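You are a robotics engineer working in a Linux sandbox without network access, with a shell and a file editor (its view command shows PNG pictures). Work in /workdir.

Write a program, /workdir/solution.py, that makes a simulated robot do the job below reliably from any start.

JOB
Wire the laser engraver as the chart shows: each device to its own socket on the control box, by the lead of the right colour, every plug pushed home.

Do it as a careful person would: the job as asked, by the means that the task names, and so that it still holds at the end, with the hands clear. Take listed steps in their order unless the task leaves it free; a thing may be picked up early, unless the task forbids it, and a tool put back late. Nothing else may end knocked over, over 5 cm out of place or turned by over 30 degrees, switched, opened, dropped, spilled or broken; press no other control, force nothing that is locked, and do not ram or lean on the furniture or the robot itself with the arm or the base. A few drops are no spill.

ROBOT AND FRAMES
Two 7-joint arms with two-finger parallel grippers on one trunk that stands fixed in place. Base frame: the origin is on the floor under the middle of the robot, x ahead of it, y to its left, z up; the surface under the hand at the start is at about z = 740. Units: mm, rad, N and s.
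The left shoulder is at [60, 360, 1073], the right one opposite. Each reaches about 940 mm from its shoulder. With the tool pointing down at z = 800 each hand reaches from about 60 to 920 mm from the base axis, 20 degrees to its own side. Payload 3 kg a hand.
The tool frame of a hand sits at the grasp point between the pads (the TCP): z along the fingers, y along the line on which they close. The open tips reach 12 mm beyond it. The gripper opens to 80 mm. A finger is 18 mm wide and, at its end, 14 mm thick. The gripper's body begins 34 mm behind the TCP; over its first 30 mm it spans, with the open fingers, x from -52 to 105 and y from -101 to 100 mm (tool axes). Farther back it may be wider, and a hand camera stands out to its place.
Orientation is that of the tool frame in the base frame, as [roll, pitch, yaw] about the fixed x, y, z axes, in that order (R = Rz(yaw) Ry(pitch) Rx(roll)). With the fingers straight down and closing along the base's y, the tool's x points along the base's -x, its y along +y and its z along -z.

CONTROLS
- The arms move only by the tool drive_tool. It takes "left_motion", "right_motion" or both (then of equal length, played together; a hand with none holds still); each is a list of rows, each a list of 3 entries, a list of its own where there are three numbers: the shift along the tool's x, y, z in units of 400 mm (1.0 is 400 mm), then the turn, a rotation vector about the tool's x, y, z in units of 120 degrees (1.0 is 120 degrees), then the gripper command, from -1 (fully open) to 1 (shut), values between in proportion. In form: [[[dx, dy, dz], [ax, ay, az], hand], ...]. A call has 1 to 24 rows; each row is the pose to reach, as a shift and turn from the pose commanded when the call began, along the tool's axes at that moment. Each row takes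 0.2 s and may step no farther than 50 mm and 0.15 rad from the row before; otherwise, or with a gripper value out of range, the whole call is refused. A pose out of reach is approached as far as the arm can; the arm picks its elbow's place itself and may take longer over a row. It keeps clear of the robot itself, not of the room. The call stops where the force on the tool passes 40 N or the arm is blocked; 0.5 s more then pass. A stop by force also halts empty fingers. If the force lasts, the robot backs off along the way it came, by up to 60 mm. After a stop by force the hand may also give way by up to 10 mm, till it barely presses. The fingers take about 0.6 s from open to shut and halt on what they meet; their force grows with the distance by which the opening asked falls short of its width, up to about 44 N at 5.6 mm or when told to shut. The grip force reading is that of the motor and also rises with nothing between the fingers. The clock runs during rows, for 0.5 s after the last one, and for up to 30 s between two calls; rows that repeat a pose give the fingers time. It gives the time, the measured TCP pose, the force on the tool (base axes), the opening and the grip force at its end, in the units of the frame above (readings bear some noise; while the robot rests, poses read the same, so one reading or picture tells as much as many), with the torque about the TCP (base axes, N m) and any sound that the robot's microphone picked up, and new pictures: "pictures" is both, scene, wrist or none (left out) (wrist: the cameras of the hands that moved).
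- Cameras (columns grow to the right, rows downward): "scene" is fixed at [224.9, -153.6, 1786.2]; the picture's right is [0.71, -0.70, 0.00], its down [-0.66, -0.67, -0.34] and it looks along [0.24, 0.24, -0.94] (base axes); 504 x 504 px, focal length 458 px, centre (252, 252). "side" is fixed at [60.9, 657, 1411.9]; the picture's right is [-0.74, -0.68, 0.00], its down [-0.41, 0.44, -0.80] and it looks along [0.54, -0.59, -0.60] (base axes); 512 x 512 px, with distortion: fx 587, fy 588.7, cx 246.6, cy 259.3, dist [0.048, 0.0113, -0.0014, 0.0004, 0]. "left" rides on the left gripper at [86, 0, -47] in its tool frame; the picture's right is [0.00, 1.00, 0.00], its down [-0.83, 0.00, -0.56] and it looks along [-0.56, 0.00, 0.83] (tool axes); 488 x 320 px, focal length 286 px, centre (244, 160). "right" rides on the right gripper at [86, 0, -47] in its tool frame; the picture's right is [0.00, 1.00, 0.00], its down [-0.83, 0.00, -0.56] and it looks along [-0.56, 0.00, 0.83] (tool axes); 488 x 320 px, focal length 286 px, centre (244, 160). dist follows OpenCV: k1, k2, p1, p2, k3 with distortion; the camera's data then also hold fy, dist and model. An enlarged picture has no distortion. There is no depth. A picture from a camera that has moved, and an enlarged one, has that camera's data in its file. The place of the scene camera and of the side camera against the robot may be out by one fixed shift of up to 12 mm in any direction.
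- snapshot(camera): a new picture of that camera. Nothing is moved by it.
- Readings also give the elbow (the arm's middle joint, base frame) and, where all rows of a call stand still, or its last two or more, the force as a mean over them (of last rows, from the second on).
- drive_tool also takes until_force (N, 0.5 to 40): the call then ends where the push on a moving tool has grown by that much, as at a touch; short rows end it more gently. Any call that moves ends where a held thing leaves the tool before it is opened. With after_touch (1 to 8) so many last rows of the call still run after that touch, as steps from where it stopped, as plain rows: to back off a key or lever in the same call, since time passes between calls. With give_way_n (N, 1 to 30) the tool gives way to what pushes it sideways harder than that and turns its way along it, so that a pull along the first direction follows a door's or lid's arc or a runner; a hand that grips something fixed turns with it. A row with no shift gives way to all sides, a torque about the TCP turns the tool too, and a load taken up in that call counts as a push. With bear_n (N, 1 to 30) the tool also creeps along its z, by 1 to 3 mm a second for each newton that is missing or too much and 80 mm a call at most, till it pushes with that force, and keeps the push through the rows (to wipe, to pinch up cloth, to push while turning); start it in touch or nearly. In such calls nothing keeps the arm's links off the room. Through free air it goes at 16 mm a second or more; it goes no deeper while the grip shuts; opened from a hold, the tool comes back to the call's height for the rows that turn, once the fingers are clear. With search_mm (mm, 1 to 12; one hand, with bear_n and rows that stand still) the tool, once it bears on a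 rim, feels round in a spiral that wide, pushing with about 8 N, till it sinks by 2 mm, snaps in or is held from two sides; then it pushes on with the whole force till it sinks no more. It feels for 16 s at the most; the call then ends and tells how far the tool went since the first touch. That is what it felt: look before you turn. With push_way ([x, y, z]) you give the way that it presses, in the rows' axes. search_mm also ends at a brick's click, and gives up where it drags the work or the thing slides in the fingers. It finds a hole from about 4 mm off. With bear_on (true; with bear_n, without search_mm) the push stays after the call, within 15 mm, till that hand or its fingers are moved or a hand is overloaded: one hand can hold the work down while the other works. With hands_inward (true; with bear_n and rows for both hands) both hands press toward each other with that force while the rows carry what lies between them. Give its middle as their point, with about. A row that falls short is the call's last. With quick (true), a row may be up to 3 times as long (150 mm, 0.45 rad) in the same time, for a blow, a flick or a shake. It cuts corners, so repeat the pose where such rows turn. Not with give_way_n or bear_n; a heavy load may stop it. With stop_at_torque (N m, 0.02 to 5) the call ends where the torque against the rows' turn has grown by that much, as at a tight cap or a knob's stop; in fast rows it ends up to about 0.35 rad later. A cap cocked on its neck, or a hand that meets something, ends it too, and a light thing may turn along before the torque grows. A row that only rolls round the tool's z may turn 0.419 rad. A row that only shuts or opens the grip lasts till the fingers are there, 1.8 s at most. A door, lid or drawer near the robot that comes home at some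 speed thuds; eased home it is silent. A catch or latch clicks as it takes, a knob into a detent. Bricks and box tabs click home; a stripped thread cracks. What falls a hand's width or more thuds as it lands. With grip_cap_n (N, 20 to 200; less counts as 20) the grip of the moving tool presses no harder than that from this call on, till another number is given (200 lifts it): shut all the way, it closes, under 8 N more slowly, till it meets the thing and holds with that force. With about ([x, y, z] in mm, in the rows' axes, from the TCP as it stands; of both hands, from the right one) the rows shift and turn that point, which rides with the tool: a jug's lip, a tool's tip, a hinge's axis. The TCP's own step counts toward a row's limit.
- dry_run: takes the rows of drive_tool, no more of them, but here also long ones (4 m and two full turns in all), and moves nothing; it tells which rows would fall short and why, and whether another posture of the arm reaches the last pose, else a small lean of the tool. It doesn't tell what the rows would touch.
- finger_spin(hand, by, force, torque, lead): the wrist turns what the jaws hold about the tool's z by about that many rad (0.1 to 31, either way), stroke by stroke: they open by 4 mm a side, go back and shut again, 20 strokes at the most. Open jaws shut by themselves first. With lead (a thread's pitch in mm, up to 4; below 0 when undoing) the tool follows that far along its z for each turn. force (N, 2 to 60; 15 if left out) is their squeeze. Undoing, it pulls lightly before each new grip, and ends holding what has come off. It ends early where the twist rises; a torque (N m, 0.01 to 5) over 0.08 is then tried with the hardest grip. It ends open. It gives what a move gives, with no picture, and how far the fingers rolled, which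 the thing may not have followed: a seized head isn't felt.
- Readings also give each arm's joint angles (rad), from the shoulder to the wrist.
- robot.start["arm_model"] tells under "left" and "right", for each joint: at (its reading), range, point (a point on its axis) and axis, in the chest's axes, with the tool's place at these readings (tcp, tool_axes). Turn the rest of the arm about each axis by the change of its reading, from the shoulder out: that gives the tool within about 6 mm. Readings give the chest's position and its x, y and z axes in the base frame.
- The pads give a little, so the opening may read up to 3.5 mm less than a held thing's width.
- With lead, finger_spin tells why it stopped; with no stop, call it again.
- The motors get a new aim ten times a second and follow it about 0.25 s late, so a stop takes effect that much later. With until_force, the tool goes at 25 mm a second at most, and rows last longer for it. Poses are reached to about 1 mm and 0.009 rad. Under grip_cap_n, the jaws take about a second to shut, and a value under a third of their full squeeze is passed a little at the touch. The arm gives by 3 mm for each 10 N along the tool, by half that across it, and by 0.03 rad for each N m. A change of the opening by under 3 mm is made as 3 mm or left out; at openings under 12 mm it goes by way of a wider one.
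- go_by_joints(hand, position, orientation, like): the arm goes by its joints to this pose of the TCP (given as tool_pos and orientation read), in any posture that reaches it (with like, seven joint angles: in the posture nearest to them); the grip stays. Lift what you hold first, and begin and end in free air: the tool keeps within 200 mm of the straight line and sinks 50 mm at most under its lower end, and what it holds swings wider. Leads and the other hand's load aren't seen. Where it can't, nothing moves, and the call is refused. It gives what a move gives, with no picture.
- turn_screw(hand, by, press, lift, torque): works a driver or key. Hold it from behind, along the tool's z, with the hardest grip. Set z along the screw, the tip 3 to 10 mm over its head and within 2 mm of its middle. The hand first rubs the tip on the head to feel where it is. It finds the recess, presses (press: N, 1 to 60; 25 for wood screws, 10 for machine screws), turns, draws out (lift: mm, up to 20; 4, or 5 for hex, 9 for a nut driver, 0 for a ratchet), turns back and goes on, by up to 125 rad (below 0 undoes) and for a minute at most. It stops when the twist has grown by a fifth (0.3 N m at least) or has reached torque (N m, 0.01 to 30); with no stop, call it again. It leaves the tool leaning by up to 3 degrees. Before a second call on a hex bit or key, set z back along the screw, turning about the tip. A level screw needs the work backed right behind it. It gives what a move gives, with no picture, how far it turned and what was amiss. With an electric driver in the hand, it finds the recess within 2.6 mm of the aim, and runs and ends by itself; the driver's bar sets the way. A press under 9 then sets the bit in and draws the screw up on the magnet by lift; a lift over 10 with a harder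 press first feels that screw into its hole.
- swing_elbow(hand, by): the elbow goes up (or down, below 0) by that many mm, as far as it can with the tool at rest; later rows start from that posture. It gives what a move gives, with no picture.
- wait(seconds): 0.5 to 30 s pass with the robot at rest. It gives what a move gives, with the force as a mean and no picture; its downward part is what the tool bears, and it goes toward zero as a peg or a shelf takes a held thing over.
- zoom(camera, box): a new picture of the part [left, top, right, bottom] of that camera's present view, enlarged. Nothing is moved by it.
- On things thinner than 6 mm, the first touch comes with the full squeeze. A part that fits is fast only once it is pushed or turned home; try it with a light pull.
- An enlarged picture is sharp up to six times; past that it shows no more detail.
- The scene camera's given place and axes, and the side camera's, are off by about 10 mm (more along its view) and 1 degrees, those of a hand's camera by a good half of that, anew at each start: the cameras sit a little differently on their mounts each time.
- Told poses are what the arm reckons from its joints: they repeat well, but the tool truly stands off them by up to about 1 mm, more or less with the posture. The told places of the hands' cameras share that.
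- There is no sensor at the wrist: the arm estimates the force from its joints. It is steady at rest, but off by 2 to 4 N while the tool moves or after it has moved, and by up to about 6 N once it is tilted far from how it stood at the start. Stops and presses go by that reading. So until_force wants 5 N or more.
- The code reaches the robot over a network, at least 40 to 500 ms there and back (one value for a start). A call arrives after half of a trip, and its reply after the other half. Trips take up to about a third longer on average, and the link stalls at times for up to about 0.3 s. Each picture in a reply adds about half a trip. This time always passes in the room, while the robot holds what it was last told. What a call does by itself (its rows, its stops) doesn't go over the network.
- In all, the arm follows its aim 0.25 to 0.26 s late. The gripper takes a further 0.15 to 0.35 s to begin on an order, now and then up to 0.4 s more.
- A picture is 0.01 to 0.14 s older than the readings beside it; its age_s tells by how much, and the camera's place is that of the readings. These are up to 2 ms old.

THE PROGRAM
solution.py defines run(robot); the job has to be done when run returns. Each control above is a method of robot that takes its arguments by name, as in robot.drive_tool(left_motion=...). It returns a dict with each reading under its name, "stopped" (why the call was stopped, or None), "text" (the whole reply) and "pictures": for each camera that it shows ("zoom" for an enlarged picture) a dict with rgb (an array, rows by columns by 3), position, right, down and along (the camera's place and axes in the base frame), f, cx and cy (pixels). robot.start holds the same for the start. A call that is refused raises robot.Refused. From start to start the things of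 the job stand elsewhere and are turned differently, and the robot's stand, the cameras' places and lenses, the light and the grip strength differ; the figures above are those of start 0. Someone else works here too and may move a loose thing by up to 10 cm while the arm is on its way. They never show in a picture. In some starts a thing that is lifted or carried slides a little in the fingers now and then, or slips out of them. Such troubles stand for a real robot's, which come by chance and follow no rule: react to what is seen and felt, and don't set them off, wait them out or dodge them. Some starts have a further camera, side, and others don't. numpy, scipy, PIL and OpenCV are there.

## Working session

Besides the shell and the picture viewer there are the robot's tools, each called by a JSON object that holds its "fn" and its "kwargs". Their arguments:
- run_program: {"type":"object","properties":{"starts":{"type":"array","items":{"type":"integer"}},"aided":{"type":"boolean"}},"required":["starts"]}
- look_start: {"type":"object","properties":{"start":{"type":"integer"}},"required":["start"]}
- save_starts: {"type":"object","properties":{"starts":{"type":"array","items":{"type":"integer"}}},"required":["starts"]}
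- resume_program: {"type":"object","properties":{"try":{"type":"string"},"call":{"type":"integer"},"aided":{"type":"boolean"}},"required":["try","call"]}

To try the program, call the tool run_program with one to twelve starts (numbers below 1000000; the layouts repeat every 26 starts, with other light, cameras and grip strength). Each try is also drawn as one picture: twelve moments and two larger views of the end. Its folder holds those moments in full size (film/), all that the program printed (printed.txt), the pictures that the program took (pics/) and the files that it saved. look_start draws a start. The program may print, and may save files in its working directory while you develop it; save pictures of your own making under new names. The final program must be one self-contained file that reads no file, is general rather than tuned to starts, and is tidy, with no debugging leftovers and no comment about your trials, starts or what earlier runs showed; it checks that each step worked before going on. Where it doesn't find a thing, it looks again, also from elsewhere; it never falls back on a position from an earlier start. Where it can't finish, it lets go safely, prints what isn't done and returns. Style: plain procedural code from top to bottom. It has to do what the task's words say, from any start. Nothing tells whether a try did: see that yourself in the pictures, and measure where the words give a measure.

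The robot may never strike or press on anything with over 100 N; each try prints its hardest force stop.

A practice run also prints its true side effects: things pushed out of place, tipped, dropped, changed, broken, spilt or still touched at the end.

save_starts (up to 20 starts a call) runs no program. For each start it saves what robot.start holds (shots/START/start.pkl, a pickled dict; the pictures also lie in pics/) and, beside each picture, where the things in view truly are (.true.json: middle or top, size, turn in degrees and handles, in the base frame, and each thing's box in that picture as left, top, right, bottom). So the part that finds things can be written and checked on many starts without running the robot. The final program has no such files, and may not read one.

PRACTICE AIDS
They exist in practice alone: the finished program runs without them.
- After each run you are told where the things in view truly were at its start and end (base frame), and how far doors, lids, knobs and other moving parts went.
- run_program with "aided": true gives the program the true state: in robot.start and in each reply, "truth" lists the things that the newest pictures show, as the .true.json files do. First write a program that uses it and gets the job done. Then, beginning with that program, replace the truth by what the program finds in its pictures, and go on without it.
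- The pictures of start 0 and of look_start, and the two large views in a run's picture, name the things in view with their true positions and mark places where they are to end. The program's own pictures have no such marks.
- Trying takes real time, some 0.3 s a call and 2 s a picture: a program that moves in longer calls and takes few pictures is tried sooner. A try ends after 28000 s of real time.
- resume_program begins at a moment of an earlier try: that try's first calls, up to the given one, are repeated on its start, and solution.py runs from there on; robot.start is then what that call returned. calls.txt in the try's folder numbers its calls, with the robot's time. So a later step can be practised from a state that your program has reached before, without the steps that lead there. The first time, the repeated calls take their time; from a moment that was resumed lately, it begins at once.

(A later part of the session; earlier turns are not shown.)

{"fn": "run_program", "kwargs": {"starts": [0,2,4,5], "aided": true}}

```text
start 0: the program ran to its end; ended at 849 s after 401 calls; force stops 0; side effects: none; picture: runs/019_start0/film.png
truly, at the start (base frame, mm): blue lead middle [513.0, 109.0, 743.0]; blue plug middle [552.0, 19.0, 747.0], turned -91.0 degrees; blue plug middle [511.0, 11.0, 747.0], turned -83.0 degrees; green lead middle [304.0, 216.0, 742.0]; green plug middle [352.0, 97.0, 747.0], turned -147.0 degrees; green plug middle [310.0, 88.0, 747.0], turned -166.0 degrees; red lead middle [380.0, 190.0, 742.0]; red plug middle [427.0, 36.0, 747.0], turned -93.0 degrees; red plug middle [386.0, 29.0, 747.0], turned -133.0 degrees; yellow lead middle [388.0, -283.0, 742.0]; yellow plug middle [367.0, -111.0, 747.0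], turned -115.0 degrees; yellow plug middle [326.0, -121.0, 747.0], turned -107.0 degrees; white lead middle [440.0, -218.0, 742.0]; white plug middle [448.0, -85.0, 747.0], turned -118.0 degrees; white plug middle [406.0, -89.0, 747.0], turned -92.0 degrees; orange lead middle [528.0, -277.0, 743.0]
truly, at the end (base frame, mm): blue lead middle [508.0, 153.0, 760.0]; blue plug middle [601.0, 195.0, 780.0], turned 149.0 degrees; blue plug middle [601.0, 110.0, 780.0], turned 22.0 degrees; green lead middle [489.0, 190.0, 762.0]; green plug middle [601.0, 300.0, 780.0], turned 52.0 degrees; green plug middle [601.0, 70.0, 780.0], turned -19.0 degrees; red lead middle [503.0, 216.0, 765.0]; red plug middle [601.0, 30.0, 780.0], turned -94.0 degrees; red plug middle [601.0, 405.0, 780.0], turned 44.0 degrees; yellow lead middle [492.0, -227.0, 781.0]; yellow plug middle [601.0, -10.0, 780.0], turned -90.0 degrees; yellow plug middle [601.0, -436.0, 830.0], turned -113.0 degrees; white lead middle [514.0, -181.0, 780.0]; white plug middle [601.0, -50.0, 780.0], turned -90.0 degrees; white plug middle [600.0, -305.0, 831.0], turned 143.0 degrees; orange lead middle [509.0, -138.0, 760.0]
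All twelve plugs are home.

start 2: the program ran to its end; ended at 976 s after 451 calls; force stops 0; side effects: none; picture: runs/019_start2/film.png
truly, at the start (base frame, mm): blue lead middle [658.0, 284.0, 743.0]; blue plug middle [628.0, 191.0, 747.0], turned -132.0 degrees; blue plug middle [591.0, 212.0, 747.0], turned -124.0 degrees; green lead middle [500.0, 194.0, 743.0]; green plug middle [459.0, 72.0, 747.0], turned -147.0 degrees; green plug middle [422.0, 92.0, 747.0], turned -153.0 degrees; red lead middle [560.0, 292.0, 743.0]; red plug middle [554.0, 129.0, 747.0], turned 105.0 degrees; red plug middle [517.0, 148.0, 747.0], turned -85.0 degrees; yellow lead middle [491.0, -222.0, 743.0]; yellow plug middle [459.0, -53.0, 747.0], turned -72.0 degrees; yellow plug middle [419.0, -65.0, 747.0], turned -129.0 degrees; white lead middle [509.0, -68.0, 743.0]; white plug middle [580.0, 44.0, 747.0], turned -30.0 degrees; white plug middle [541.0, 61.0, 747.0], turned -22.0 degrees; orange lead middle [677.0, -219.0, 743.0]
truly, at the end (base frame, mm): blue lead middle [608.0, 205.0, 760.0]; blue plug middle [701.0, 245.0, 780.0], turned -129.0 degrees; blue plug middle [701.0, 160.0, 780.0], turned -138.0 degrees; green lead middle [601.0, 237.0, 771.0]; green plug middle [701.0, 120.0, 780.0], turned -53.0 degrees; green plug middle [701.0, 350.0, 780.0], turned -15.0 degrees; red lead middle [607.0, 267.0, 765.0]; red plug middle [701.0, 80.0, 780.0], turned -90.0 degrees; red plug middle [701.0, 455.0, 780.0], turned 3.0 degrees; yellow lead middle [624.0, -196.0, 774.0]; yellow plug middle [701.0, 40.0, 780.0], turned -90.0 degrees; yellow plug middle [701.0, -385.0, 830.0], turned -66.0 degrees; white lead middle [592.0,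 -137.0, 777.0]; white plug middle [701.0, -255.0, 830.0], turned -47.0 degrees; white plug middle [701.0, 0.0, 780.0], turned -90.0 degrees; orange lead middle [608.0, -85.0, 761.0]
All twelve plugs are home.

start 4: the program ran to its end; ended at 1129 s after 472 calls; force stops 0; side effects: none; picture: runs/019_start4/film.png
truly, at the start (base frame, mm): blue lead middle [556.0, 210.0, 743.0]; blue plug middle [589.0, 117.0, 747.0], turned -94.0 degrees; blue plug middle [548.0, 112.0, 747.0], turned -87.0 degrees; green lead middle [359.0, 258.0, 742.0]; green plug middle [421.0, 146.0, 747.0], turned -144.0 degrees; green plug middle [382.0, 132.0, 747.0], turned -154.0 degrees; red lead middle [490.0, 369.0, 742.0]; red plug middle [516.0, 211.0, 747.0], turned -101.0 degrees; red plug middle [473.0, 210.0, 747.0], turned -139.0 degrees; yellow lead middle [348.0, -217.0, 741.0]; yellow plug middle [411.0, -56.0, 747.0], turned -20.0 degrees; yellow plug middle [370.0, -46.0, 747.0], turned -9.0 degrees; white lead middle [428.0, -112.0, 742.0]; white plug middle [487.0, 5.0, 747.0], turned 123.0 degrees; white plug middle [448.0, 21.0, 747.0], turned 88.0 degrees; orange lead middle [574.0, -58.0, 743.0]
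truly, at the end (base frame, mm): blue lead middle [559.0, 261.0, 760.0]; blue plug middle [650.0, 295.0, 780.0], turned 110.0 degrees; blue plug middle [650.0, 210.0, 780.0], turned 43.0 degrees; green lead middle [540.0, 286.0, 761.0]; green plug middle [650.0, 400.0, 780.0], turned 37.0 degrees; green plug middle [651.0, 170.0, 781.0], turned 14.0 degrees; red lead middle [529.0, 318.0, 755.0]; red plug middle [650.0, 505.0, 780.0], turned 72.0 degrees; red plug middle [651.0, 130.0, 780.0], turned 25.0 degrees; yellow lead middle [527.0, -125.0, 770.0]; yellow plug middle [650.0, -335.0, 830.0], turned -153.0 degrees; yellow plug middle [651.0, 90.0, 780.0], turned -146.0 degrees; white lead middle [543.0, -85.0, 774.0]; white plug middle [651.0, -205.0, 830.0], turned -73.0 degrees; white plug middle [651.0, 50.0, 780.0], turned -148.0 degrees; orange lead middle [558.0, -36.0, 762.0]
All twelve plugs are home.

start 5: the program ran to its end; ended at 1067 s after 507 calls; force stops 0; side effects: none; picture: runs/019_start5/film.png
truly, at the start (base frame, mm): blue lead middle [594.0, 120.0, 743.0]; blue plug middle [647.0, 37.0, 747.0], turned -30.0 degrees; blue plug middle [608.0, 22.0, 747.0], turned -68.0 degrees; green lead middle [485.0, 130.0, 743.0]; green plug middle [457.0, 5.0, 747.0], turned -156.0 degrees; green plug middle [418.0, 20.0, 747.0], turned -164.0 degrees; red lead middle [574.0, 111.0, 743.0]; red plug middle [594.0, -47.0, 747.0], turned -179.0 degrees; red plug middle [552.0, -49.0, 747.0], turned 171.0 degrees; yellow lead middle [490.0, -372.0, 742.0]; yellow plug middle [473.0, -200.0, 747.0], turned -108.0 degrees; yellow plug middle [432.0, -209.0, 747.0], turned -122.0 degrees; white lead middle [541.0,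 -308.0, 742.0]; white plug middle [556.0, -177.0, 747.0], turned -95.0 degrees; white plug middle [514.0, -178.0, 747.0], turned 66.0 degrees; orange lead middle [678.0, -256.0, 743.0]
truly, at the end (base frame, mm): blue lead middle [610.0, 111.0, 759.0]; blue plug middle [701.0, 145.0, 780.0], turned -92.0 degrees; blue plug middle [700.0, 60.0, 780.0], turned -59.0 degrees; green lead middle [630.0, 169.0, 771.0]; green plug middle [701.0, 20.0, 780.0], turned -90.0 degrees; green plug middle [701.0, 250.0, 780.0], turned 1.0 degrees; red lead middle [610.0, 168.0, 758.0]; red plug middle [701.0, -20.0, 780.0], turned -98.0 degrees; red plug middle [701.0, 355.0, 780.0], turned 91.0 degrees; yellow lead middle [576.0, -276.0, 784.0]; yellow plug middle [701.0, -485.0, 830.0], turned 89.0 degrees; yellow plug middle [701.0, -60.0, 780.0], turned 5.0 degrees; white lead middle [609.0, -231.0, 779.0]; white plug middle [700.0, -100.0, 781.0], turned -179.0 degrees; white plug middle [701.0, -355.0, 830.0], turned 11.0 degrees; orange lead middle [607.0, -174.0, 772.0]
All twelve plugs are home.
```

```bash
cd /workdir; python3 brief.py $(ls runs | grep ^019)
```

```text
== 019_start0
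#60 blue(64,11,-80d,0.71) pinch put[-91,-21]g27.0
#77 blue(154,-9,-90d,0.77) grip g12.9/10.0 | AIR-dev snap d7.6
#100 blue(125,47,-70d,0.73) grip g12.9/10.1 | AIR-box snap d8.9
#124 orange(25,-211,60d,0.74) pinch put[-95,21]g30.0
#141 orange(125,-185,90d,0.67) grip g12.9/10.1 | Y-dev snap d6.7
#164 orange(34,-143,10d,0.66) grip g12.9/10.5 | Y-box snap d7.8
#188 red(189,28,-80d,0.70) grip g12.9/10.4 | POWER-box snap d7.2
#211 red(229,18,-70d,0.70) grip g12.9/9.9 | POWER-dev snap d8.3
#235 white(168,-94,90d,0.78) grip g12.9/10.8 | LASER-box snap d6.3
#258 white(250,-19,100d,0.74) grip g12.9/11.3 | LASER-dev None d4.7 [14.5 -0.8 3.1] push:snap
#284 green(264,89,-80d,0.69) grip HIGH g12.9/10.8 | FAN-dev snap d7.3
#307 green(295,83,-120d,0.71) grip g12.9/10.1 | FAN-box snap d7.6
#331 yellow(248,-122,100d,0.64) grip g12.9/10.4 | X-box snap d6.7 UNTWIST True [1.581, 0.545, -1.016, 2.02
#355 yellow(305,-118,90d,0.73) grip g12.9/10.5 | X-dev snap d7.4
== 019_start2
#60 blue(86,131,-120d,0.66) pinch put[-33,-28]g27.0
#77 blue(112,112,-130d,0.68) pinch put[-7,-14]g27.5
#94 blue(114,92,-130d,0.70) grip g13.4/10.7 | AIR-dev snap d8.2
#117 blue(70,101,-50d,0.67) pinch put[-50,-63]g13.3
#134 blue(119,40,-70d,0.70) grip g13.3/11.3 | AIR-box snap d6.7
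#158 orange(39,-181,100d,0.67) pinch put[-89,-28]g27.0
#175 orange(124,-209,100d,0.63) pinch put[-31,-7]g27.0
#192 orange(151,-214,110d,0.67) grip g13.4/9.9 | Y-dev None d3.8 [15.3 -0.6 2.1] push:snap
#217 orange(60,-110,30d,0.72) grip g13.4/11.0 | Y-box snap d10.2
#241 red(160,67,-110d,0.69) grip g13.1/11.0 | POWER-box snap d7.7
#264 red(216,-7,-90d,0.71) grip g13.4/10.4 | POWER-dev snap d8.5
#288 white(136,-15,70d,0.72) grip g13.4/11.1 | LASER-dev snap d7.4
#311 white(186,-31,100d,0.72) grip g13.4/10.3 | LASER-box snap d9.1
#335 green(256,12,-120d,0.71) grip g13.1/10.6 | FAN-box snap d6.3
#358 green(293,31,-120d,0.69) grip g13.1/10.3 | FAN-dev snap d6.1
#382 yellow(244,-106,120d,0.70) grip g13.3/11.2 | X-box snap d8.0
#405 yellow(299,-123,100d,0.71) grip g13.4/11.3 | X-dev snap d8.3
== 019_start4
#60 blue(77,9,-80d,0.71) pinch put[-92,-7]g27.1
#77 blue(166,4,-110d,0.67) grip g13.0/9.6 | AIR-dev snap d7.7
#100 blue(128,113,-80d,0.66) pinch put[6,49]g27.1
#117 blue(124,136,-80d,0.61) pinch put[-26,35]g27.4
#134 blue(148,151,-100d,0.62) grip g13.0/10.6 OFF[-38.3, 0.5, -0.9]t90 | AIR-box snap d7.8
#158 orange(48,-79,80d,0.66) pinch put[-86,35]g27.1
#175 orange(135,-45,80d,0.67) grip g13.0/10.2 | Y-dev snap d7.6
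#198 orange(98,-88,60d,0.68) grip g13.0/10.3 | Y-box snap d5.8
#222 red(164,128,-100d,0.60) grip g13.2/10.2 OFF[-26.2, 0.5, 0.3]t90 | POWER-box None d4.4 [10.1 -2.2 1.6] push:None | POWER-box None d3.2 [11.6 -2.9 3.5] push:None put[-54,21]g13.2 UNTWIST True [-1.805, 0.424, 1.97, 2.669
#259 red(214,145,-80d,0.54) grip HIGH g13.0/11.3 | POWER-dev None d3.3 [13.4 -2.1 -0.1] push:snap
#284 red(242,88,-90d,0.70) grip g13.0/10.3 OFF[-36.2, 0.5, -0.7]t90 | POWER-box snap d5.8
#308 white(178,-103,70d,0.76) grip HIGH g13.0/10.9 | LASER-dev snap d6.1
#331 white(216,-84,90d,0.81) grip g13.0/11.1 | LASER-box snap d6.2
#355 green(251,60,-80d,0.71) grip HIGH g13.0/10.5 | FAN-dev snap d7.8
#378 green(258,67,-110d,0.68) grip-16 g13.0/10.5 | FAN-box snap d8.2 UNTWIST True [1.506, 0.593, -1.22, 2.133
#403 yellow(253,-167,80d,0.63) grip HIGH g13.0/11.1 | X-dev snap d6.7
#426 yellow(293,-156,90d,0.71) grip g13.0/10.9 | X-box snap d6.6
== 019_start5
#60 blue(69,76,-70d,0.70) pinch put[-121,-35]g27.0
#77 blue(185,39,-110d,0.69) grip g12.9/10.1 | AIR-dev snap d7.3
#100 blue(124,114,-70d,0.67) grip g12.9/10.0 | AIR-box snap d7.7
#124 orange(37,-116,100d,0.64) pinch put[-83,-49]g27.0
#141 orange(117,-167,100d,0.59) pinch put[-15,-21]g27.0
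#158 orange(130,-189,110d,0.65) pinch put[-45,-14]g27.0
#175 orange(171,-203,120d,0.68) grip g12.9/9.7 | Y-dev snap d7.0
#198 orange(77,-112,40d,0.68) grip g12.9/10.9 | Y-box snap d6.1
#222 red(129,3,-80d,0.68) grip g12.9/10.8 | POWER-box snap d6.3
#245 red(164,-10,-70d,0.71) grip g12.9/10.8 | POWER-dev snap d6.4
#271 white(152,-145,90d,0.63) grip HIGH g12.9/11.4 STOP#282[-4,5,-26] carry failed 12.90 [5.2, 1.6, -6.9] put[-24,42]g12.9 STOP#284[37,-46,-6]
#294 white(143,-161,70d,0.54) grip-16 HIGH no grip 8.00
#307 white(135,-155,80d,0.66) grip-16 HIGH g12.9/10.3 STOP#318[-2,7,-35] carry failed 12.90 [7.8, 2.6, -7.0] put[-27,35]g12.9 STOP#320[37,-47,-4] put[-41,-35]g12.9 STOP#323[26,11,4]
#333 white(129,-164,80d,0.75) pinch-16 HIGH hover:none
#342 white(205,-146,90d,0.83) grip HIGH g12.9/10.6 | LASER-dev snap d6.4
#367 white(127,-161,80d,0.71) grip g12.9/11.2 | LASER-box snap d6.9
#391 green(259,44,-110d,0.71) grip g12.9/11.0 | FAN-box snap d6.7
#414 green(298,55,-120d,0.70) grip g12.9/10.8 | FAN-dev snap d6.7
#438 yellow(241,-160,100d,0.62) grip HIGH g12.9/10.9 | X-dev snap d6.4
#461 yellow(300,-177,110d,0.60) grip g12.9/10.9 | X-box snap d6.5
```

```bash
cd /workdir && ls && wc -l src/*.py && cat src/a_head.py src/b_motion.py src/c_camera.py src/d_sockets.py
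```

```text
__pycache__
base.py
brief.py
build.sh
collect.py
exp.py
exp.sh
exp_head.py
geo.py
lib.py
mont.py
motion.py
pics
rect.py
rings.py
runs
seq.py
seq2.py
shots
show.sh
solution.py
src
src_015
start0
t_ba.py
t_clut.py
t_det.py
t_det2.py
t_det3.py
t_det4.py
t_plan.py
t_seat.py
v
   41 src/a_head.py
   99 src/b_motion.py
   55 src/c_camera.py
  144 src/d_sockets.py
  145 src/e_plugs.py
  117 src/f_plan.py
  233 src/g_hands.py
   31 src/z_debug.py
  865 total
"""Wire the laser engraver: six leads, twelve plugs, each pushed home in its socket.

The hand cameras find the sockets (and are calibrated on them), then the plugs.
Each plug is gripped from above by its sides, felt into its socket and checked.
Lengths are in mm, angles in degrees, forces in N, all in the base frame.
"""
from itertools import product
from types import SimpleNamespace

import cv2
import numpy as np
from scipy import ndimage
from scipy.optimize import least_squares, minimize
from scipy.spatial.transform import Rotation

# The chart: the colour of the lead for each label.
CHART = {"AIR": "blue", "FAN": "green", "POWER": "red",
         "X": "yellow", "LASER": "white", "Y": "orange"}
# The control box's sockets from left to right, and the devices from the box outward.
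BOX_LABELS = ("AIR", "FAN", "POWER", "X", "LASER", "Y")
DEVICE_LABELS = {"left": ("AIR", "FAN", "POWER"), "right": ("Y", "LASER", "X")}
SIDE = {"left": 1, "right": -1}
# Hue, its tolerance and the least saturation.
HUES = {"red": (-2, 15, 0.35), "orange": (23, 11, 0.45), "yellow": (47, 13, 0.45),
        "green": (140, 45, 0.2), "blue": (222, 30, 0.3)}

TABLE_Z = 740.0
SOCKET_PITCH = 40.0
RING_RADIUS = 3.6
PLUG_HALF = np.array([14.0, 7.0, 7.0])      # the plug's body; its pin points along +x
PIN_LENGTH = 10.0
CORD_SLACK = 200.0                           # a lead's length beyond the span of its sockets
LYING_Z = TABLE_Z + PLUG_HALF[2]
GRIP_BEHIND = 10.0                           # the TCP against the middle of the gripped plug
GRIP_ABOVE = 11.0
PINCH_ABOVE = 15.5                           # the fingertips then just clear the pin and the cord
SHOULDER = np.array([60.0, 360.0, 0.0])     # the left one, from the chest
CAMERA_IN_TOOL = np.array([86.0, 0.0, -47.0])
FINGERS_DOWN = np.diag([-1.0, 1.0, -1.0])


# ---------------------------------------------------------------- moving

def turned(yaw, tilt=0.0, roll=0.0):
    """Axes with x heading along yaw and raised by tilt."""
    return Rotation.from_euler("ZYX", [yaw, -tilt, roll], degrees=True).as_matrix()


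def tool_axes(angles):
    """The tool's axes: fingers down, the camera behind them and looking along yaw."""
    return turned(*angles) @ FINGERS_DOWN


def heading(yaw):
    return turned(yaw)[:, 0]


def tool_pose(s, hand):
    """The measured TCP and its yaw (not wrapped), tilt and roll."""
    axes = Rotation.from_euler("xyz", s.now[hand + "_orientation"]).as_matrix()
    yaw, pitch, roll = Rotation.from_matrix(axes @ FINGERS_DOWN).as_euler("ZYX", degrees=True)
    yaw = s.yaw[hand] + (yaw - s.yaw[hand] + 180) % 360 - 180
    return np.array(s.now[hand + "_tool_pos"], float), np.array([yaw, -pitch, roll])


def drive(s, hand, rows, **options):
    s.now = s.robot.drive_tool(**{hand + "_motion": rows}, **options)
    s.heard += s.now.get("heard") or ""
    trace(s, hand)  #DBG


def move(s, hand, position, angles=None, step=40.0, **options):
    """Drive the TCP along a straight line. Tells whether it got there."""
    position = np.asarray(position, float)
    goal = tool_pose(s, hand)[1] if angles is None else np.array([*angles, 0.0][:3], float)
    for _ in range(5):
        here, now = tool_pose(s, hand)
        axes = tool_axes(now)
        count = int(max(np.linalg.norm(position - here) / step, np.abs(goal - now).sum() / 8)) + 1
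        parts = np.arange(1, min(count, 24) + 1) / count
        rows = []
        for part in parts:
            turn = Rotation.from_matrix(axes.T @ tool_axes(now + (goal - now) * part))
            rows.append([(axes.T @ (position - here) * part / 400).tolist(),
                         (turn.as_rotvec(degrees=True) / 120).tolist(), s.grip[hand]])
        drive(s, hand, rows, **options)
        s.yaw[hand] = now[0] + (goal[0] - now[0]) * parts[-1] / 2
        s.yaw[hand] = tool_pose(s, hand)[1][0]
        if count <= 24 or s.now["stopped"]:
            break
    here, now = tool_pose(s, hand)
    arrived = np.linalg.norm(position - here) < 4 and np.abs(goal - now).max() < 3
    if not arrived: dbg(s, 'MISS', hand, position, goal, here - position, now - goal, s.now['stopped'], np.round(s.now[hand + '_joint angles'], 2).tolist())  #DBG
    return arrived


def hold_still(s, hand, rows=3, **options):
    drive(s, hand, [[[0, 0, 0], [0, 0, 0], s.grip[hand]]] * rows, **options)


def set_opening(s, hand, opening, wait=True):
    """Ask for this opening; without wait the fingers go there during the next move."""
    s.grip[hand] = 1 - opening / 40
    if wait:
        hold_still(s, hand, grip_cap_n=20)


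def gap(s, hand):
    return s.now[hand + "_finger_gap"]


def rise(s, hand):
    """Lift the open hand clear of the cords and undo any twist that the arm has got into."""
    here, (yaw, tilt, _) = tool_pose(s, hand)
    if here[2] < 870:
        move(s, hand, here + 50 * turned(yaw, tilt)[:, 2], until_force=12)
    top = [min(here[0], s.front - 80), here[1], max(here[2], 930)]
    for aside in ([-30, 0, -20], [0, 40, -20], [0, -40, -20], [20, 0, -20]):
        risen = move(s, hand, top, (yaw, 0), until_force=12)
        if not s.now["stopped"]:
            break
        dbg(s, 'CAUGHT', s.now[hand + '_ft_force'])  #DBG
        set_opening(s, hand, 50)
        move(s, hand, tool_pose(s, hand)[0] + turned(yaw) @ aside, until_force=12)
    shoulder, _, upper_arm, _, forearm, _, _ = s.now[hand + "_joint angles"]
    if not risen or max(abs(shoulder), abs(upper_arm), abs(forearm)) > 1.5:
        dbg(s, 'UNTWIST', risen, s.now[hand + '_joint angles'])  #DBG
        try:
            s.now = s.robot.go_by_joints(hand=hand, position=[s.front - 220, here[1], 1050],
                                         orientation=[np.pi, 0, np.pi],
                                         like=s.robot.start[hand + "_joint angles"])
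            s.yaw[hand] = 0.0
        except s.robot.Refused as refusal:
            print(f"The {hand} arm stays as it is: {refusal}")


def park(s, hand):
    move(s, hand, [420, 480 * SIDE[hand], 1050], (0, 0))


# ---------------------------------------------------------------- cameras

def corrected(picture, mount):
    """The picture with its camera shifted (mount[:3]) and turned (mount[3:]) on its mount."""
    u, _, v = np.linalg.svd(np.column_stack([picture[k] for k in ("right", "down", "along")]))
    axes = u @ v @ Rotation.from_rotvec(mount[3:], degrees=True).as_matrix()
    return dict(picture, position=np.asarray(picture["position"]) + u @ v @ mount[:3],
                right=axes[:, 0], down=axes[:, 1], along=axes[:, 2])


def snapshot(s, hand):
    return s.robot.snapshot(camera=hand)["pictures"][hand]


def project(view, points):
    """Picture coordinates (column, row) of points."""
    d = np.asarray(points, float) - view["position"]
    scale = view["f"] / np.maximum(d @ view["along"], 1.0)
    return np.stack([view["cx"] + scale * (d @ view["right"]),
                     view["cy"] + scale * (d @ view["down"])], -1)


def on_level(view, pixels, z):
    """The points at height z that these pixels show."""
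    rays = (view["along"] + (pixels[..., :1] - view["cx"]) / view["f"] * view["right"]
            + (pixels[..., 1:] - view["cy"]) / view["f"] * view["down"])
    return view["position"] + rays * (z - view["position"][2]) / rays[..., 2:]


def sample(view, image, points, outside=0.0):
    """The values of a one-channel image where it shows these points."""
    pixels = project(view, points) - 0.5
    return ndimage.map_coordinates(image, [pixels[..., 1], pixels[..., 0]], order=1, cval=outside)


def place_camera(s, hand, place, angles):
    return move(s, hand, np.asarray(place) - tool_axes(angles) @ CAMERA_IN_TOOL, angles)


def face_toward(s, hand, point, yaw=0, tilt=10, roll=0, elevation=35, distance=190):
    """Bring the camera before a point on the devices' fronts."""
    place = point - distance * turned(yaw, -elevation)[:, 0]
    return place_camera(s, hand, place, (yaw, tilt, roll))


def balanced(picture):
    """The picture's colours in proportion to those of the light table top."""
    image = picture["rgb"].astype(np.float32) + 2
    pixels = image[::3, ::3].reshape(-1, 3)
    pale = pixels[(pixels.min(1) > 0.55 * pixels.max(1)) & (pixels.max(1) < 255)]
    if len(pale) > 100:
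        pixels = pale
    return image / np.median(pixels[pixels.sum(1) >= np.median(pixels.sum(1))], 0)


# ---------------------------------------------------------------- sockets

def find_pump(picture):
    """The middle of the foot of the blue pump's front, or None."""
    image = cv2.GaussianBlur(balanced(picture), (0, 0), 1)
    blue = (image[..., 2] > 1.45 * image[..., 0]).astype(np.uint8)
    for operation, size in ((cv2.MORPH_OPEN, 3), (cv2.MORPH_CLOSE, 7), (cv2.MORPH_OPEN, 21)):
        blue = cv2.morphologyEx(blue, operation, np.ones((size, size)))
    count, labels, stats, _ = cv2.connectedComponentsWithStats(blue)
    if count < 2:
        return None
    pixels = np.argwhere(labels == 1 + stats[1:, cv2.CC_STAT_AREA].argmax())[:, ::-1] + 0.5
    points = on_level(picture, pixels, TABLE_Z)
    front = points[:, 0].min()
    across = points[points[:, 0] < front + 15, 1]
    return np.array([front, (across.min() + across.max()) / 2, TABLE_Z])


def find_rings(view, front, least=0.68):
    """The centres of the sockets' rims, taken to lie in the upright plane x = front."""
    per_mm = 3
    middle = view["position"][1] + (front - view["position"][0]) * view["along"][1] / view["along"][0]
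    y, z = np.meshgrid(middle + np.arange(-220, 220, 1 / per_mm),
                       TABLE_Z + np.arange(10, 125, 1 / per_mm))
    points = np.stack([np.full_like(y, front), y, z], -1)
    colours = view["rgb"].astype(np.float32)
    flat = sample(view, (colours.min(-1) + colours.mean(-1)) / 2, points, outside=-1)
    radius = np.hypot(*np.mgrid[-20:21, -20:21]) / per_mm
    rim = np.exp(-2 * (radius - RING_RADIUS) ** 2)
    hole = 1 / (1 + np.exp(4 * (radius - RING_RADIUS + 0.2)))
    score = np.maximum(*[cv2.matchTemplate(flat, (rim - dark * hole).astype(np.float32),
                                           cv2.TM_CCOEFF_NORMED) for dark in (0, 0.6)])
    score[ndimage.minimum_filter(flat, 31)[20:-20, 20:-20] < 0] = 0
    peaks = (score == ndimage.maximum_filter(score, 21)) & (score > least)
    rings = []
    for i, j in np.argwhere(peaks[1:-1, 1:-1]) + 1:
        shift = [(a - c) / (2 * (a - 2 * b + c) - 1e-9)
                 for a, b, c in (score[i, j - 1:j + 2], score[i - 1:i + 2, j])]
        rings.append(points[i + 20, j + 20] + np.array([0, *shift]) / per_mm)
    return np.array(sorted(rings, key=lambda ring: -ring[1])).reshape(-1, 3)


def find_box(view, front):
    """The control box's six evenly spaced sockets from left to right, or None."""
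    for offset in (0, -15, 15, -30, 30):
        rings = find_rings(view, front + offset)
        for first in rings:
            row = rings[(abs(rings[:, 2] - first[2]) < 8) & (rings[:, 1] <= first[1])][:6]
            steps = np.linalg.norm(np.diff(row, axis=0), axis=1)
            if len(row) == 6 and np.ptp(steps) < 4 and abs(steps.mean() - SOCKET_PITCH) < 8:
                return view["position"] + (row - view["position"]) * SOCKET_PITCH / steps.mean()
    return None


def adjust(pictures, sightings, mount, sockets):
    """Fit the camera's mount and the sockets' places to all sightings of their rims."""
    def misfit(values):
        views = [corrected(picture, values[:6]) for picture in pictures]
        places = values[6:].reshape(-1, 3)
        seen = [project(views[k], places[n]) - pixel for k, n, pixel in sightings]
        pitch = np.linalg.norm(np.diff(places[:6], axis=0), axis=1) - SOCKET_PITCH
        return np.concatenate([*seen, pitch, values[:3] / 20, values[3:6] / 2,
                               (places[:, 0] - places[:6, 0].mean()) / 3])

    values = least_squares(misfit, np.r_[mount, sockets.ravel()], loss="soft_l1", ftol=1e-4).x
    return values[:6], values[6:].reshape(-1, 3)


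def map_sockets(s, hand, guess):
    """Calibrate this hand's camera on the control box and find the sockets on its side."""
    side = SIDE[hand]
    for shift, distance in ((0, 230), (0, 200), (60, 250), (-60, 250), (140, 250), (-140, 250)):
        face_toward(s, hand, guess + [0, shift, 0], tilt=15, distance=distance)
        pictures = [snapshot(s, hand)]
        sockets = find_box(pictures[0], guess[0])
        if sockets is not None:
            break
    else:
        return False
    mount = np.zeros(6)
    sightings = [(0, n, project(pictures[0], place)) for n, place in enumerate(sockets)]

    def look(point, **how):
        nonlocal mount, sockets
        face_toward(s, hand, point, **how)
        pictures.append(snapshot(s, hand))
        view = corrected(pictures[-1], mount)
        for ring in find_rings(view, sockets[:6, 0].mean()):
            apart = np.linalg.norm(sockets - ring, axis=1)
            if apart.min() > 35 and side * (ring[1] - sockets[:6, 1].mean()) > 3 * SOCKET_PITCH:
                sockets = np.vstack([sockets, ring])
                apart = np.append(apart, 0)
            if apart.min() < 12:
                sightings.append((len(pictures) - 1, apart.argmin(), project(view, ring)))
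        mount, sockets = adjust(pictures, sightings, mount, sockets)

    for yaw, tilt, roll, elevation in ((0, -5, 0, 48), (20, 10, 20, 38), (40, 10, 0, 38),
                                       (-15, 22, -20, 30), (-40, 10, 0, 38)):
        look(sockets[:6].mean(0), yaw=yaw, tilt=tilt, roll=roll, elevation=elevation)
    middle = sockets[:6].mean(0)
    for distance, elevation in ((210, 38), (190, 44), (240, 34)):
        for n, out in enumerate(range(170, 480, 60)):
            look(middle + [0, side * out, 20], yaw=12 * (-1) ** n,
                 distance=distance, elevation=elevation)
        times = np.bincount([n for _, n, _ in sightings])
        devices = sorted(sockets[6:][times[6:] >= 2], key=lambda place: side * place[1])
        if len(devices) == len(DEVICE_LABELS[hand]):
            break
    else:
        return False
    s.mount[hand] = mount
    s.box = sockets[:6].mean(0)
    s.front = s.box[0]
    for label, place in zip(DEVICE_LABELS[hand], devices):
        for name, at in ((label + " on the control box", sockets[BOX_LABELS.index(label)]),
                         (label + " on the device", place)):
            far = np.linalg.norm((at - s.now["chest position"] - SHOULDER * [1, side, 1])[:2]) > 730
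            tilt = 16 if far or name == "FAN on the device" else 8     # the fan stands tall
            s.sockets.append(SimpleNamespace(name=name, place=at, hand=hand, tilt=tilt,
                                             colour=CHART[label], filled=False))
    dbg(s, 'mount', hand, mount, times, sockets)  #DBG
    return True


def map_installation(s):
    for hand in SIDE:
        set_opening(s, hand, 0, wait=False)
        park(s, hand)
    for x, y, z in ((520, 240, 1050), (440, 340, 1080), (560, 80, 1080), (600, 420, 1080)):
        move(s, "left", [x, y, z], (0, 0))
        pump = find_pump(snapshot(s, "left"))
        if pump is not None and map_sockets(s, "left", pump + [0, -4.5 * SOCKET_PITCH, 40]):
            break
    else:
        return False
    rise(s, "left")
    park(s, "left")
    if not map_sockets(s, "right", s.box):
        return False
    rise(s, "right")
    park(s, "right")
    return True
```

```bash
cd /workdir && cat src/e_plugs.py src/f_plan.py
```

```text
# ---------------------------------------------------------------- finding plugs

def lead_masks(view):
    """For each lead, how surely each pixel has its colour, and the picture's brightness."""
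    image = cv2.GaussianBlur(balanced(view), (0, 0), 0.6)
    hue, saturation, value = cv2.split(cv2.cvtColor(image, cv2.COLOR_RGB2HSV))
    masks = {colour: (np.clip(0.5 + (tolerance - abs((hue - middle + 180) % 360 - 180)) / 6, 0, 1)
                      * np.clip(0.5 + (saturation - least) / 0.2, 0, 1) * (value > 0.1))
             for colour, (middle, tolerance, least) in HUES.items()}
    masks["white"] = ((saturation < 0.33) & (value > 0.3)
                      & (masks["green"] < 0.5) & (masks["blue"] < 0.5)).astype(np.float32)
    return masks, np.log(image.mean(-1))


def level_grid(middle, reach, per_mm):
    """Points in a level square round the middle; columns go along x, rows along y."""
    x, y = np.meshgrid(*[np.arange(-reach * per_mm, reach * per_mm + 1) / per_mm] * 2)
    return middle + np.stack([x, y, 0 * x], -1)


def outlines(view, masks, brightness, colour, grid, per_mm):
    """Maps of the lead's colour and of the edges round it, as if seen from straight above.

    A coloured plug is where its colour shows at the levels of both its top and its foot.
    A white plug stands out only by its top, which is brighter than what lies round it.
    """
    up = np.array([0, 0, PLUG_HALF[2] - 0.5])
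    fill = sample(view, masks[colour], grid + up)
    if colour == "white":
        relief = sample(view, brightness, grid + up) / 0.12
        weight = ndimage.minimum_filter(fill, 3 * per_mm + 2)
    else:
        fill = np.minimum(fill, sample(view, masks[colour], grid - up))
        relief, weight = 3 * fill, 1.0
    edges = [ndimage.gaussian_filter(relief, 0.7 * per_mm, order) * per_mm for order in ((0, 1), (1, 0))]
    return np.dstack([fill, *(edges / (np.hypot(*edges) + 0.15) * weight)]).astype(np.float32)


def plug_score(maps, yaw, per_mm):
    """For each place on maps that were turned by yaw, how well a plug's outline fits there."""
    def mean(image, length, width, along=0.0, across=0.0):
        size = [int(side * per_mm) // 2 * 2 + 1 for side in (length, width)]
        return np.roll(cv2.blur(image, size), (-round(across * per_mm), -round(along * per_mm)), (0, 1))

    cos, sin, _ = heading(yaw).astype(np.float32)
    lengthwise = maps[..., 1] * cos + maps[..., 2] * sin
    crosswise = maps[..., 2] * cos - maps[..., 1] * sin
    sides = [-way * mean(crosswise, 24, 1, across=way * (PLUG_HALF[1] - 0.3)) for way in (1, -1)]
    ends = [-way * mean(lengthwise, 1, 12, along=way * (PLUG_HALF[0] - 0.3)) for way in (1, -1)]
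    return (sum(sides) + 0.7 * sum(ends) + np.minimum(*sides) + 0.6 * np.minimum(*ends)) / 5 \
        * mean(maps[..., 0], 22, 9)


def best_fits(maps, grid, per_mm, yaws, least):
    """The places and yaws (either way round) at which plugs fit, the best first."""
    size = maps.shape[1::-1]
    scores = []
    for yaw in yaws:
        turn = cv2.getRotationMatrix2D(((size[0] - 1) / 2, (size[1] - 1) / 2), float(yaw), 1)
        score = plug_score(cv2.warpAffine(maps, turn, size), yaw, per_mm)
        scores.append(cv2.warpAffine(score, turn, size, flags=cv2.WARP_INVERSE_MAP | cv2.INTER_LINEAR))
    best, which = np.max(scores, 0), np.argmax(scores, 0)
    peaks = np.argwhere((best > least) & (best == ndimage.maximum_filter(best, 19 * per_mm)))
    return sorted(((best[i, j], grid[i, j], yaws[which[i, j]]) for i, j in peaks), key=lambda fit: -fit[0])


def patch(view, image, centre, yaw, along, across, up=0.0):
    """An image's values on a level patch that is given in a plug's own axes."""
    x, y = np.meshgrid(along, across, indexing="ij")
    return sample(view, image, centre + np.stack([x, y, 0 * x + up], -1) @ turned(yaw).T)


def tail_strength(view, image, centre, yaw):
    """How clearly a cord leaves the plug against this heading."""
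    behind = patch(view, image, centre, yaw, -np.arange(22, 38), np.arange(-11, 12), -1)
    return np.median((behind[:, 4:-4] - np.maximum(behind[:, :-8], behind[:, 8:])).max(1))


def in_full_view(view, points):
    """Whether plugs here are clear of the picture's borders and of the fingers."""
    column, row = ((project(view, points) - [view["cx"], view["cy"]]) / view["f"]).T
    return (abs(column) < 0.76) & (-0.5 < row) & (row < np.where(abs(column) < 0.45, 0.26, 0.48))


def find_clutter(view):
    """Points of the table top at which plugs or cords lie."""
    image = cv2.GaussianBlur(view["rgb"], (0, 0), 0.8)
    odd = abs(np.log((image + 8.0) / (cv2.medianBlur(image, 21) + 8.0))).max(-1) > 0.1
    points = on_level(view, np.argwhere(odd[::2, ::2])[:, ::-1] * 2.0 + 0.5, TABLE_Z + 3)
    return points[in_full_view(view, points)]


def find_plugs(s, view, middle, reach, per_mm=1):
    """The loose plugs that the picture shows round this point of the table."""
    masks, brightness = lead_masks(view)
    grid = level_grid(np.array([*middle[:2], LYING_Z]), reach, per_mm)
    seated = [socket.place - [PLUG_HALF[0], 0, 0] for socket in s.sockets if socket.filled]
    seated = on_level(view, project(view, np.reshape(seated, (-1, 3))), LYING_Z)
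    plugs = []
    for colour in dict.fromkeys(socket.colour for socket in s.sockets if not socket.filled):
        maps = outlines(view, masks, brightness, colour, grid, per_mm)
        image = brightness if colour == "white" else masks[colour]
        for score, centre, yaw in best_fits(maps, grid, per_mm, np.arange(0, 180, 10 / per_mm), 0.2):
            tail, yaw = max((tail_strength(view, image, centre, way), way) for way in (yaw, yaw - 180))
            pin = patch(view, brightness, centre, yaw, np.arange(17, 25), np.arange(-3, 4))
            top = patch(view, masks[colour], centre, yaw, np.arange(-12, 13), np.arange(-4, 5), 7)
            if colour == "white" and (score < 0.42 or tail < 0.07 or np.ptp(pin) < 0.25):
                continue
            if (6 < s.front - centre[0] < 380 and in_full_view(view, centre)
                    and all(np.linalg.norm(centre - place) > 16 for place in seated)):
                plugs.append(SimpleNamespace(colour=colour, centre=centre, yaw=yaw, score=score,
                                             covered=top.mean() < 0.88))
                plugs[-1].info = (tail, np.ptp(pin), top.mean())  #DBG
    return plugs


def survey(s, hand, colours):
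    """Look over the table till the loose plugs of these colours are found. Gives all plugs seen."""
    loose = [socket.colour for socket in s.sockets if not socket.filled]
    seen, plugs, clutter = [], [], []
    set_opening(s, hand, 24, wait=False)
    for before, aside in ((150, 60), (280, 60), (150, 250), (270, 250), (210, -90),
                          (150, 430), (270, 430), (330, 150), (110, 130)):
        place_camera(s, hand, [s.front - before, s.box[1] + SIDE[hand] * aside, 1030], (0, -22))
        s.robot.tag = 'survey'  #DBG
        view = corrected(snapshot(s, hand), s.mount[hand])
        seen += find_plugs(s, view, view["position"] + [50, 0, 0], 250)
        clutter.append(find_clutter(view))
        plugs = []
        for plug in sorted(seen, key=lambda plug: -plug.score):
            if (sum(other.colour == plug.colour for other in plugs) < loose.count(plug.colour)
                    and all(apart(plug, other) > 12 for other in plugs)):
                plugs.append(plug)
        sure = [plug.colour for plug in plugs if plug.score > 0.5]
        if len(clutter) > 1 and all(sure.count(colour) == loose.count(colour) for colour in colours):
            break
    s.clutter = np.vstack(clutter)
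    dbg(s, 'survey', hand, len(clutter), *[show(s, p) for p in plugs if p.colour in colours])  #DBG
    return plugs


def apart(plug, other):
    return np.linalg.norm(plug.centre - other.centre)


# ---------------------------------------------------------------- planning

def hand_points(angles, opening):
    """Points all over the gripper's lower parts, as seen from the TCP."""
    edge = opening / 2
    blocks = (((-9, 9, 5), (edge, edge + 15, 4), (-4, 12, 4)),         # a fingertip
              ((-10, 10, 3), (edge, edge + 25, 4), (-34, -16, 3)),     # a finger's root
              ((-22, 22, 3), (0, 101, 9), (-80, -35, 3)),              # the body
              ((-52, -28, 3), (0, 12, 2), (-83, -47, 2)),              # the block opposite the camera
              ((70, 104, 4), (0, 16, 3), (-85, -49, 2)))               # the camera
    half = np.vstack([np.stack(np.meshgrid(*(np.linspace(*span) for span in block)), -1).reshape(-1, 3)
                      for block in blocks])
    return np.vstack([half, half * [1, -1, 1]]) @ tool_axes(angles).T


def has_room(s, points, plugs):
    """Whether these points are clear of the devices, the seated plugs and the given loose plugs."""
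    tops = TABLE_Z + np.where(abs(points[:, 1] - s.box[1]) < 235, 73, 180)
    if np.maximum(s.front - points[:, 0], points[:, 2] - tops).min() < 3:
        return False
    bodies = [(plug.centre, plug.yaw, 0.5) for plug in plugs]
    bodies += [(socket.place - [PLUG_HALF[0], 0, 0], 0, 3) for socket in s.sockets if socket.filled]
    for centre, yaw, margin in bodies:
        local = abs((points - centre) @ turned(yaw))
        for half in (PLUG_HALF, [PLUG_HALF[0] + PIN_LENGTH, 3, 3]):
            if np.linalg.norm(np.maximum(local - half, 0), axis=1).min() < margin:
                return False
    return True


def empty_sockets(s, colour):
    return [socket for socket in s.sockets if socket.colour == colour and not socket.filled]


def plan_route(s, plug):
    """The socket for this plug, and the manner of carrying it there.

    A lead lies doubled, and its stiff cord pushes the other plug along where the bend is moved.
    So the first plug takes the socket that leaves the bend where it is; a short lead has no such socket.
    """
    sockets = empty_sockets(s, plug.colour)
    if len(sockets) == 1:
        return sockets[0], "low"
    box, device = sockets
    strand = (np.linalg.norm(box.place - device.place) + CORD_SLACK) / 2
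    if strand < 175:
        return device, "from the middle"
    bend = plug.centre - strand * heading(plug.yaw)
    shifts = [abs(np.linalg.norm(socket.place - [40, 0, 0] - bend) - strand) for socket in sockets]
    return (box, "low") if shifts[0] < shifts[1] else (device, "high")


def plan_grip(s, hand, plug, others, slide):
    """A way to take this plug from above by its sides, or None.

    The open fingers come down further ahead and slide back, combing crossing cords off the plug.
    """
    socket, manner = plan_route(s, plug)
    yaw = (plug.yaw + 70 * SIDE[hand] + 180) % 360 - 180 - 70 * SIDE[hand]
    position = plug.centre - GRIP_BEHIND * heading(yaw) + [0, 0, GRIP_ABOVE]
    for openings, tilt in (((28, 23), socket.tilt), ((23, 20), 16)):
        for ahead, opening in product((slide, slide / 2, 0), openings):
            points = position + hand_points((yaw, tilt), opening)
            if all(has_room(s, points + part * ahead * heading(yaw), others) for part in (0, 0.5, 1)):
                return SimpleNamespace(position=position, entry=position + ahead * heading(yaw),
                                       angles=(yaw, tilt), opening=opening, socket=socket, manner=manner)
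    return None


def plan_pinch(s, hand, plug, others, slide):
    """A way to pinch the plug's top, as square on as there is room, only to move it, or None."""
    for yaw in sorted(range(-90, 91, 5), key=lambda yaw: abs((plug.yaw - yaw + 45) % 90 - 45) + abs(yaw) / 5):
        opening = 2 * abs(heading(plug.yaw - yaw)[1::-1]) @ PLUG_HALF[:2] + 12
        position = plug.centre - 2 * heading(yaw) + [0, 0, PINCH_ABOVE]
        for angles in ((yaw, 8), (yaw, 16)):
            if has_room(s, position + hand_points(angles, opening), others):
                return SimpleNamespace(position=position, entry=position, angles=angles, opening=opening)
    return None


def free_place(s, plug, others):
    """Another place for the plug with room all round it: near by, and rather beside it than in line."""
    axes = turned(plug.yaw)
    clutter = s.clutter[np.linalg.norm(s.clutter - plug.centre, axis=1) < 220] @ axes

    def cost(place):
        along, across, _ = (place - plug.centre) @ axes
        crowding = max([50 - np.linalg.norm(place - other.centre) for other in others], default=0)
        beneath = (abs(clutter - place @ axes)[:, :2] < [26, 14]).all(1).sum()
        return (abs(np.hypot(2 * along, across) - 25) + 10 * max(crowding, 0) + 8 * np.sqrt(beneath)
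                + 5 * max(abs(place[1] - s.box[1]) - 350, 0))

    return min((np.array([s.front - before, plug.centre[1] + aside, LYING_Z])
                for before in range(120, 270, 7) for aside in range(-119, 120, 7)), key=cost)


def choose(s, hand, plugs, colours, laid):
    """The next plug to deal with and how.

    One that has just been laid ready comes first, then those nearest to the devices.
    Covered plugs, and ways that have failed, come last.
    """
    mine = sorted((plug for plug in plugs if plug.colour in colours),
                  key=lambda plug: (np.linalg.norm(plug.centre - laid) > 25, -plug.centre[0]))
    for patience in range(8):
        for plug in mine:
            for planner in (plan_grip, plan_pinch):
                misses = sum(how is planner and np.linalg.norm(plug.centre - place) < 20
                             for place, how in s.misses)
                if misses // 2 + plug.covered <= patience:
                    others = [other for other in plugs if other is not plug]
                    slide = -16 if misses % 2 else 26
                    if planner(s, hand, plug, others, slide):
                        return plug, others, planner, slide
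    return None
```

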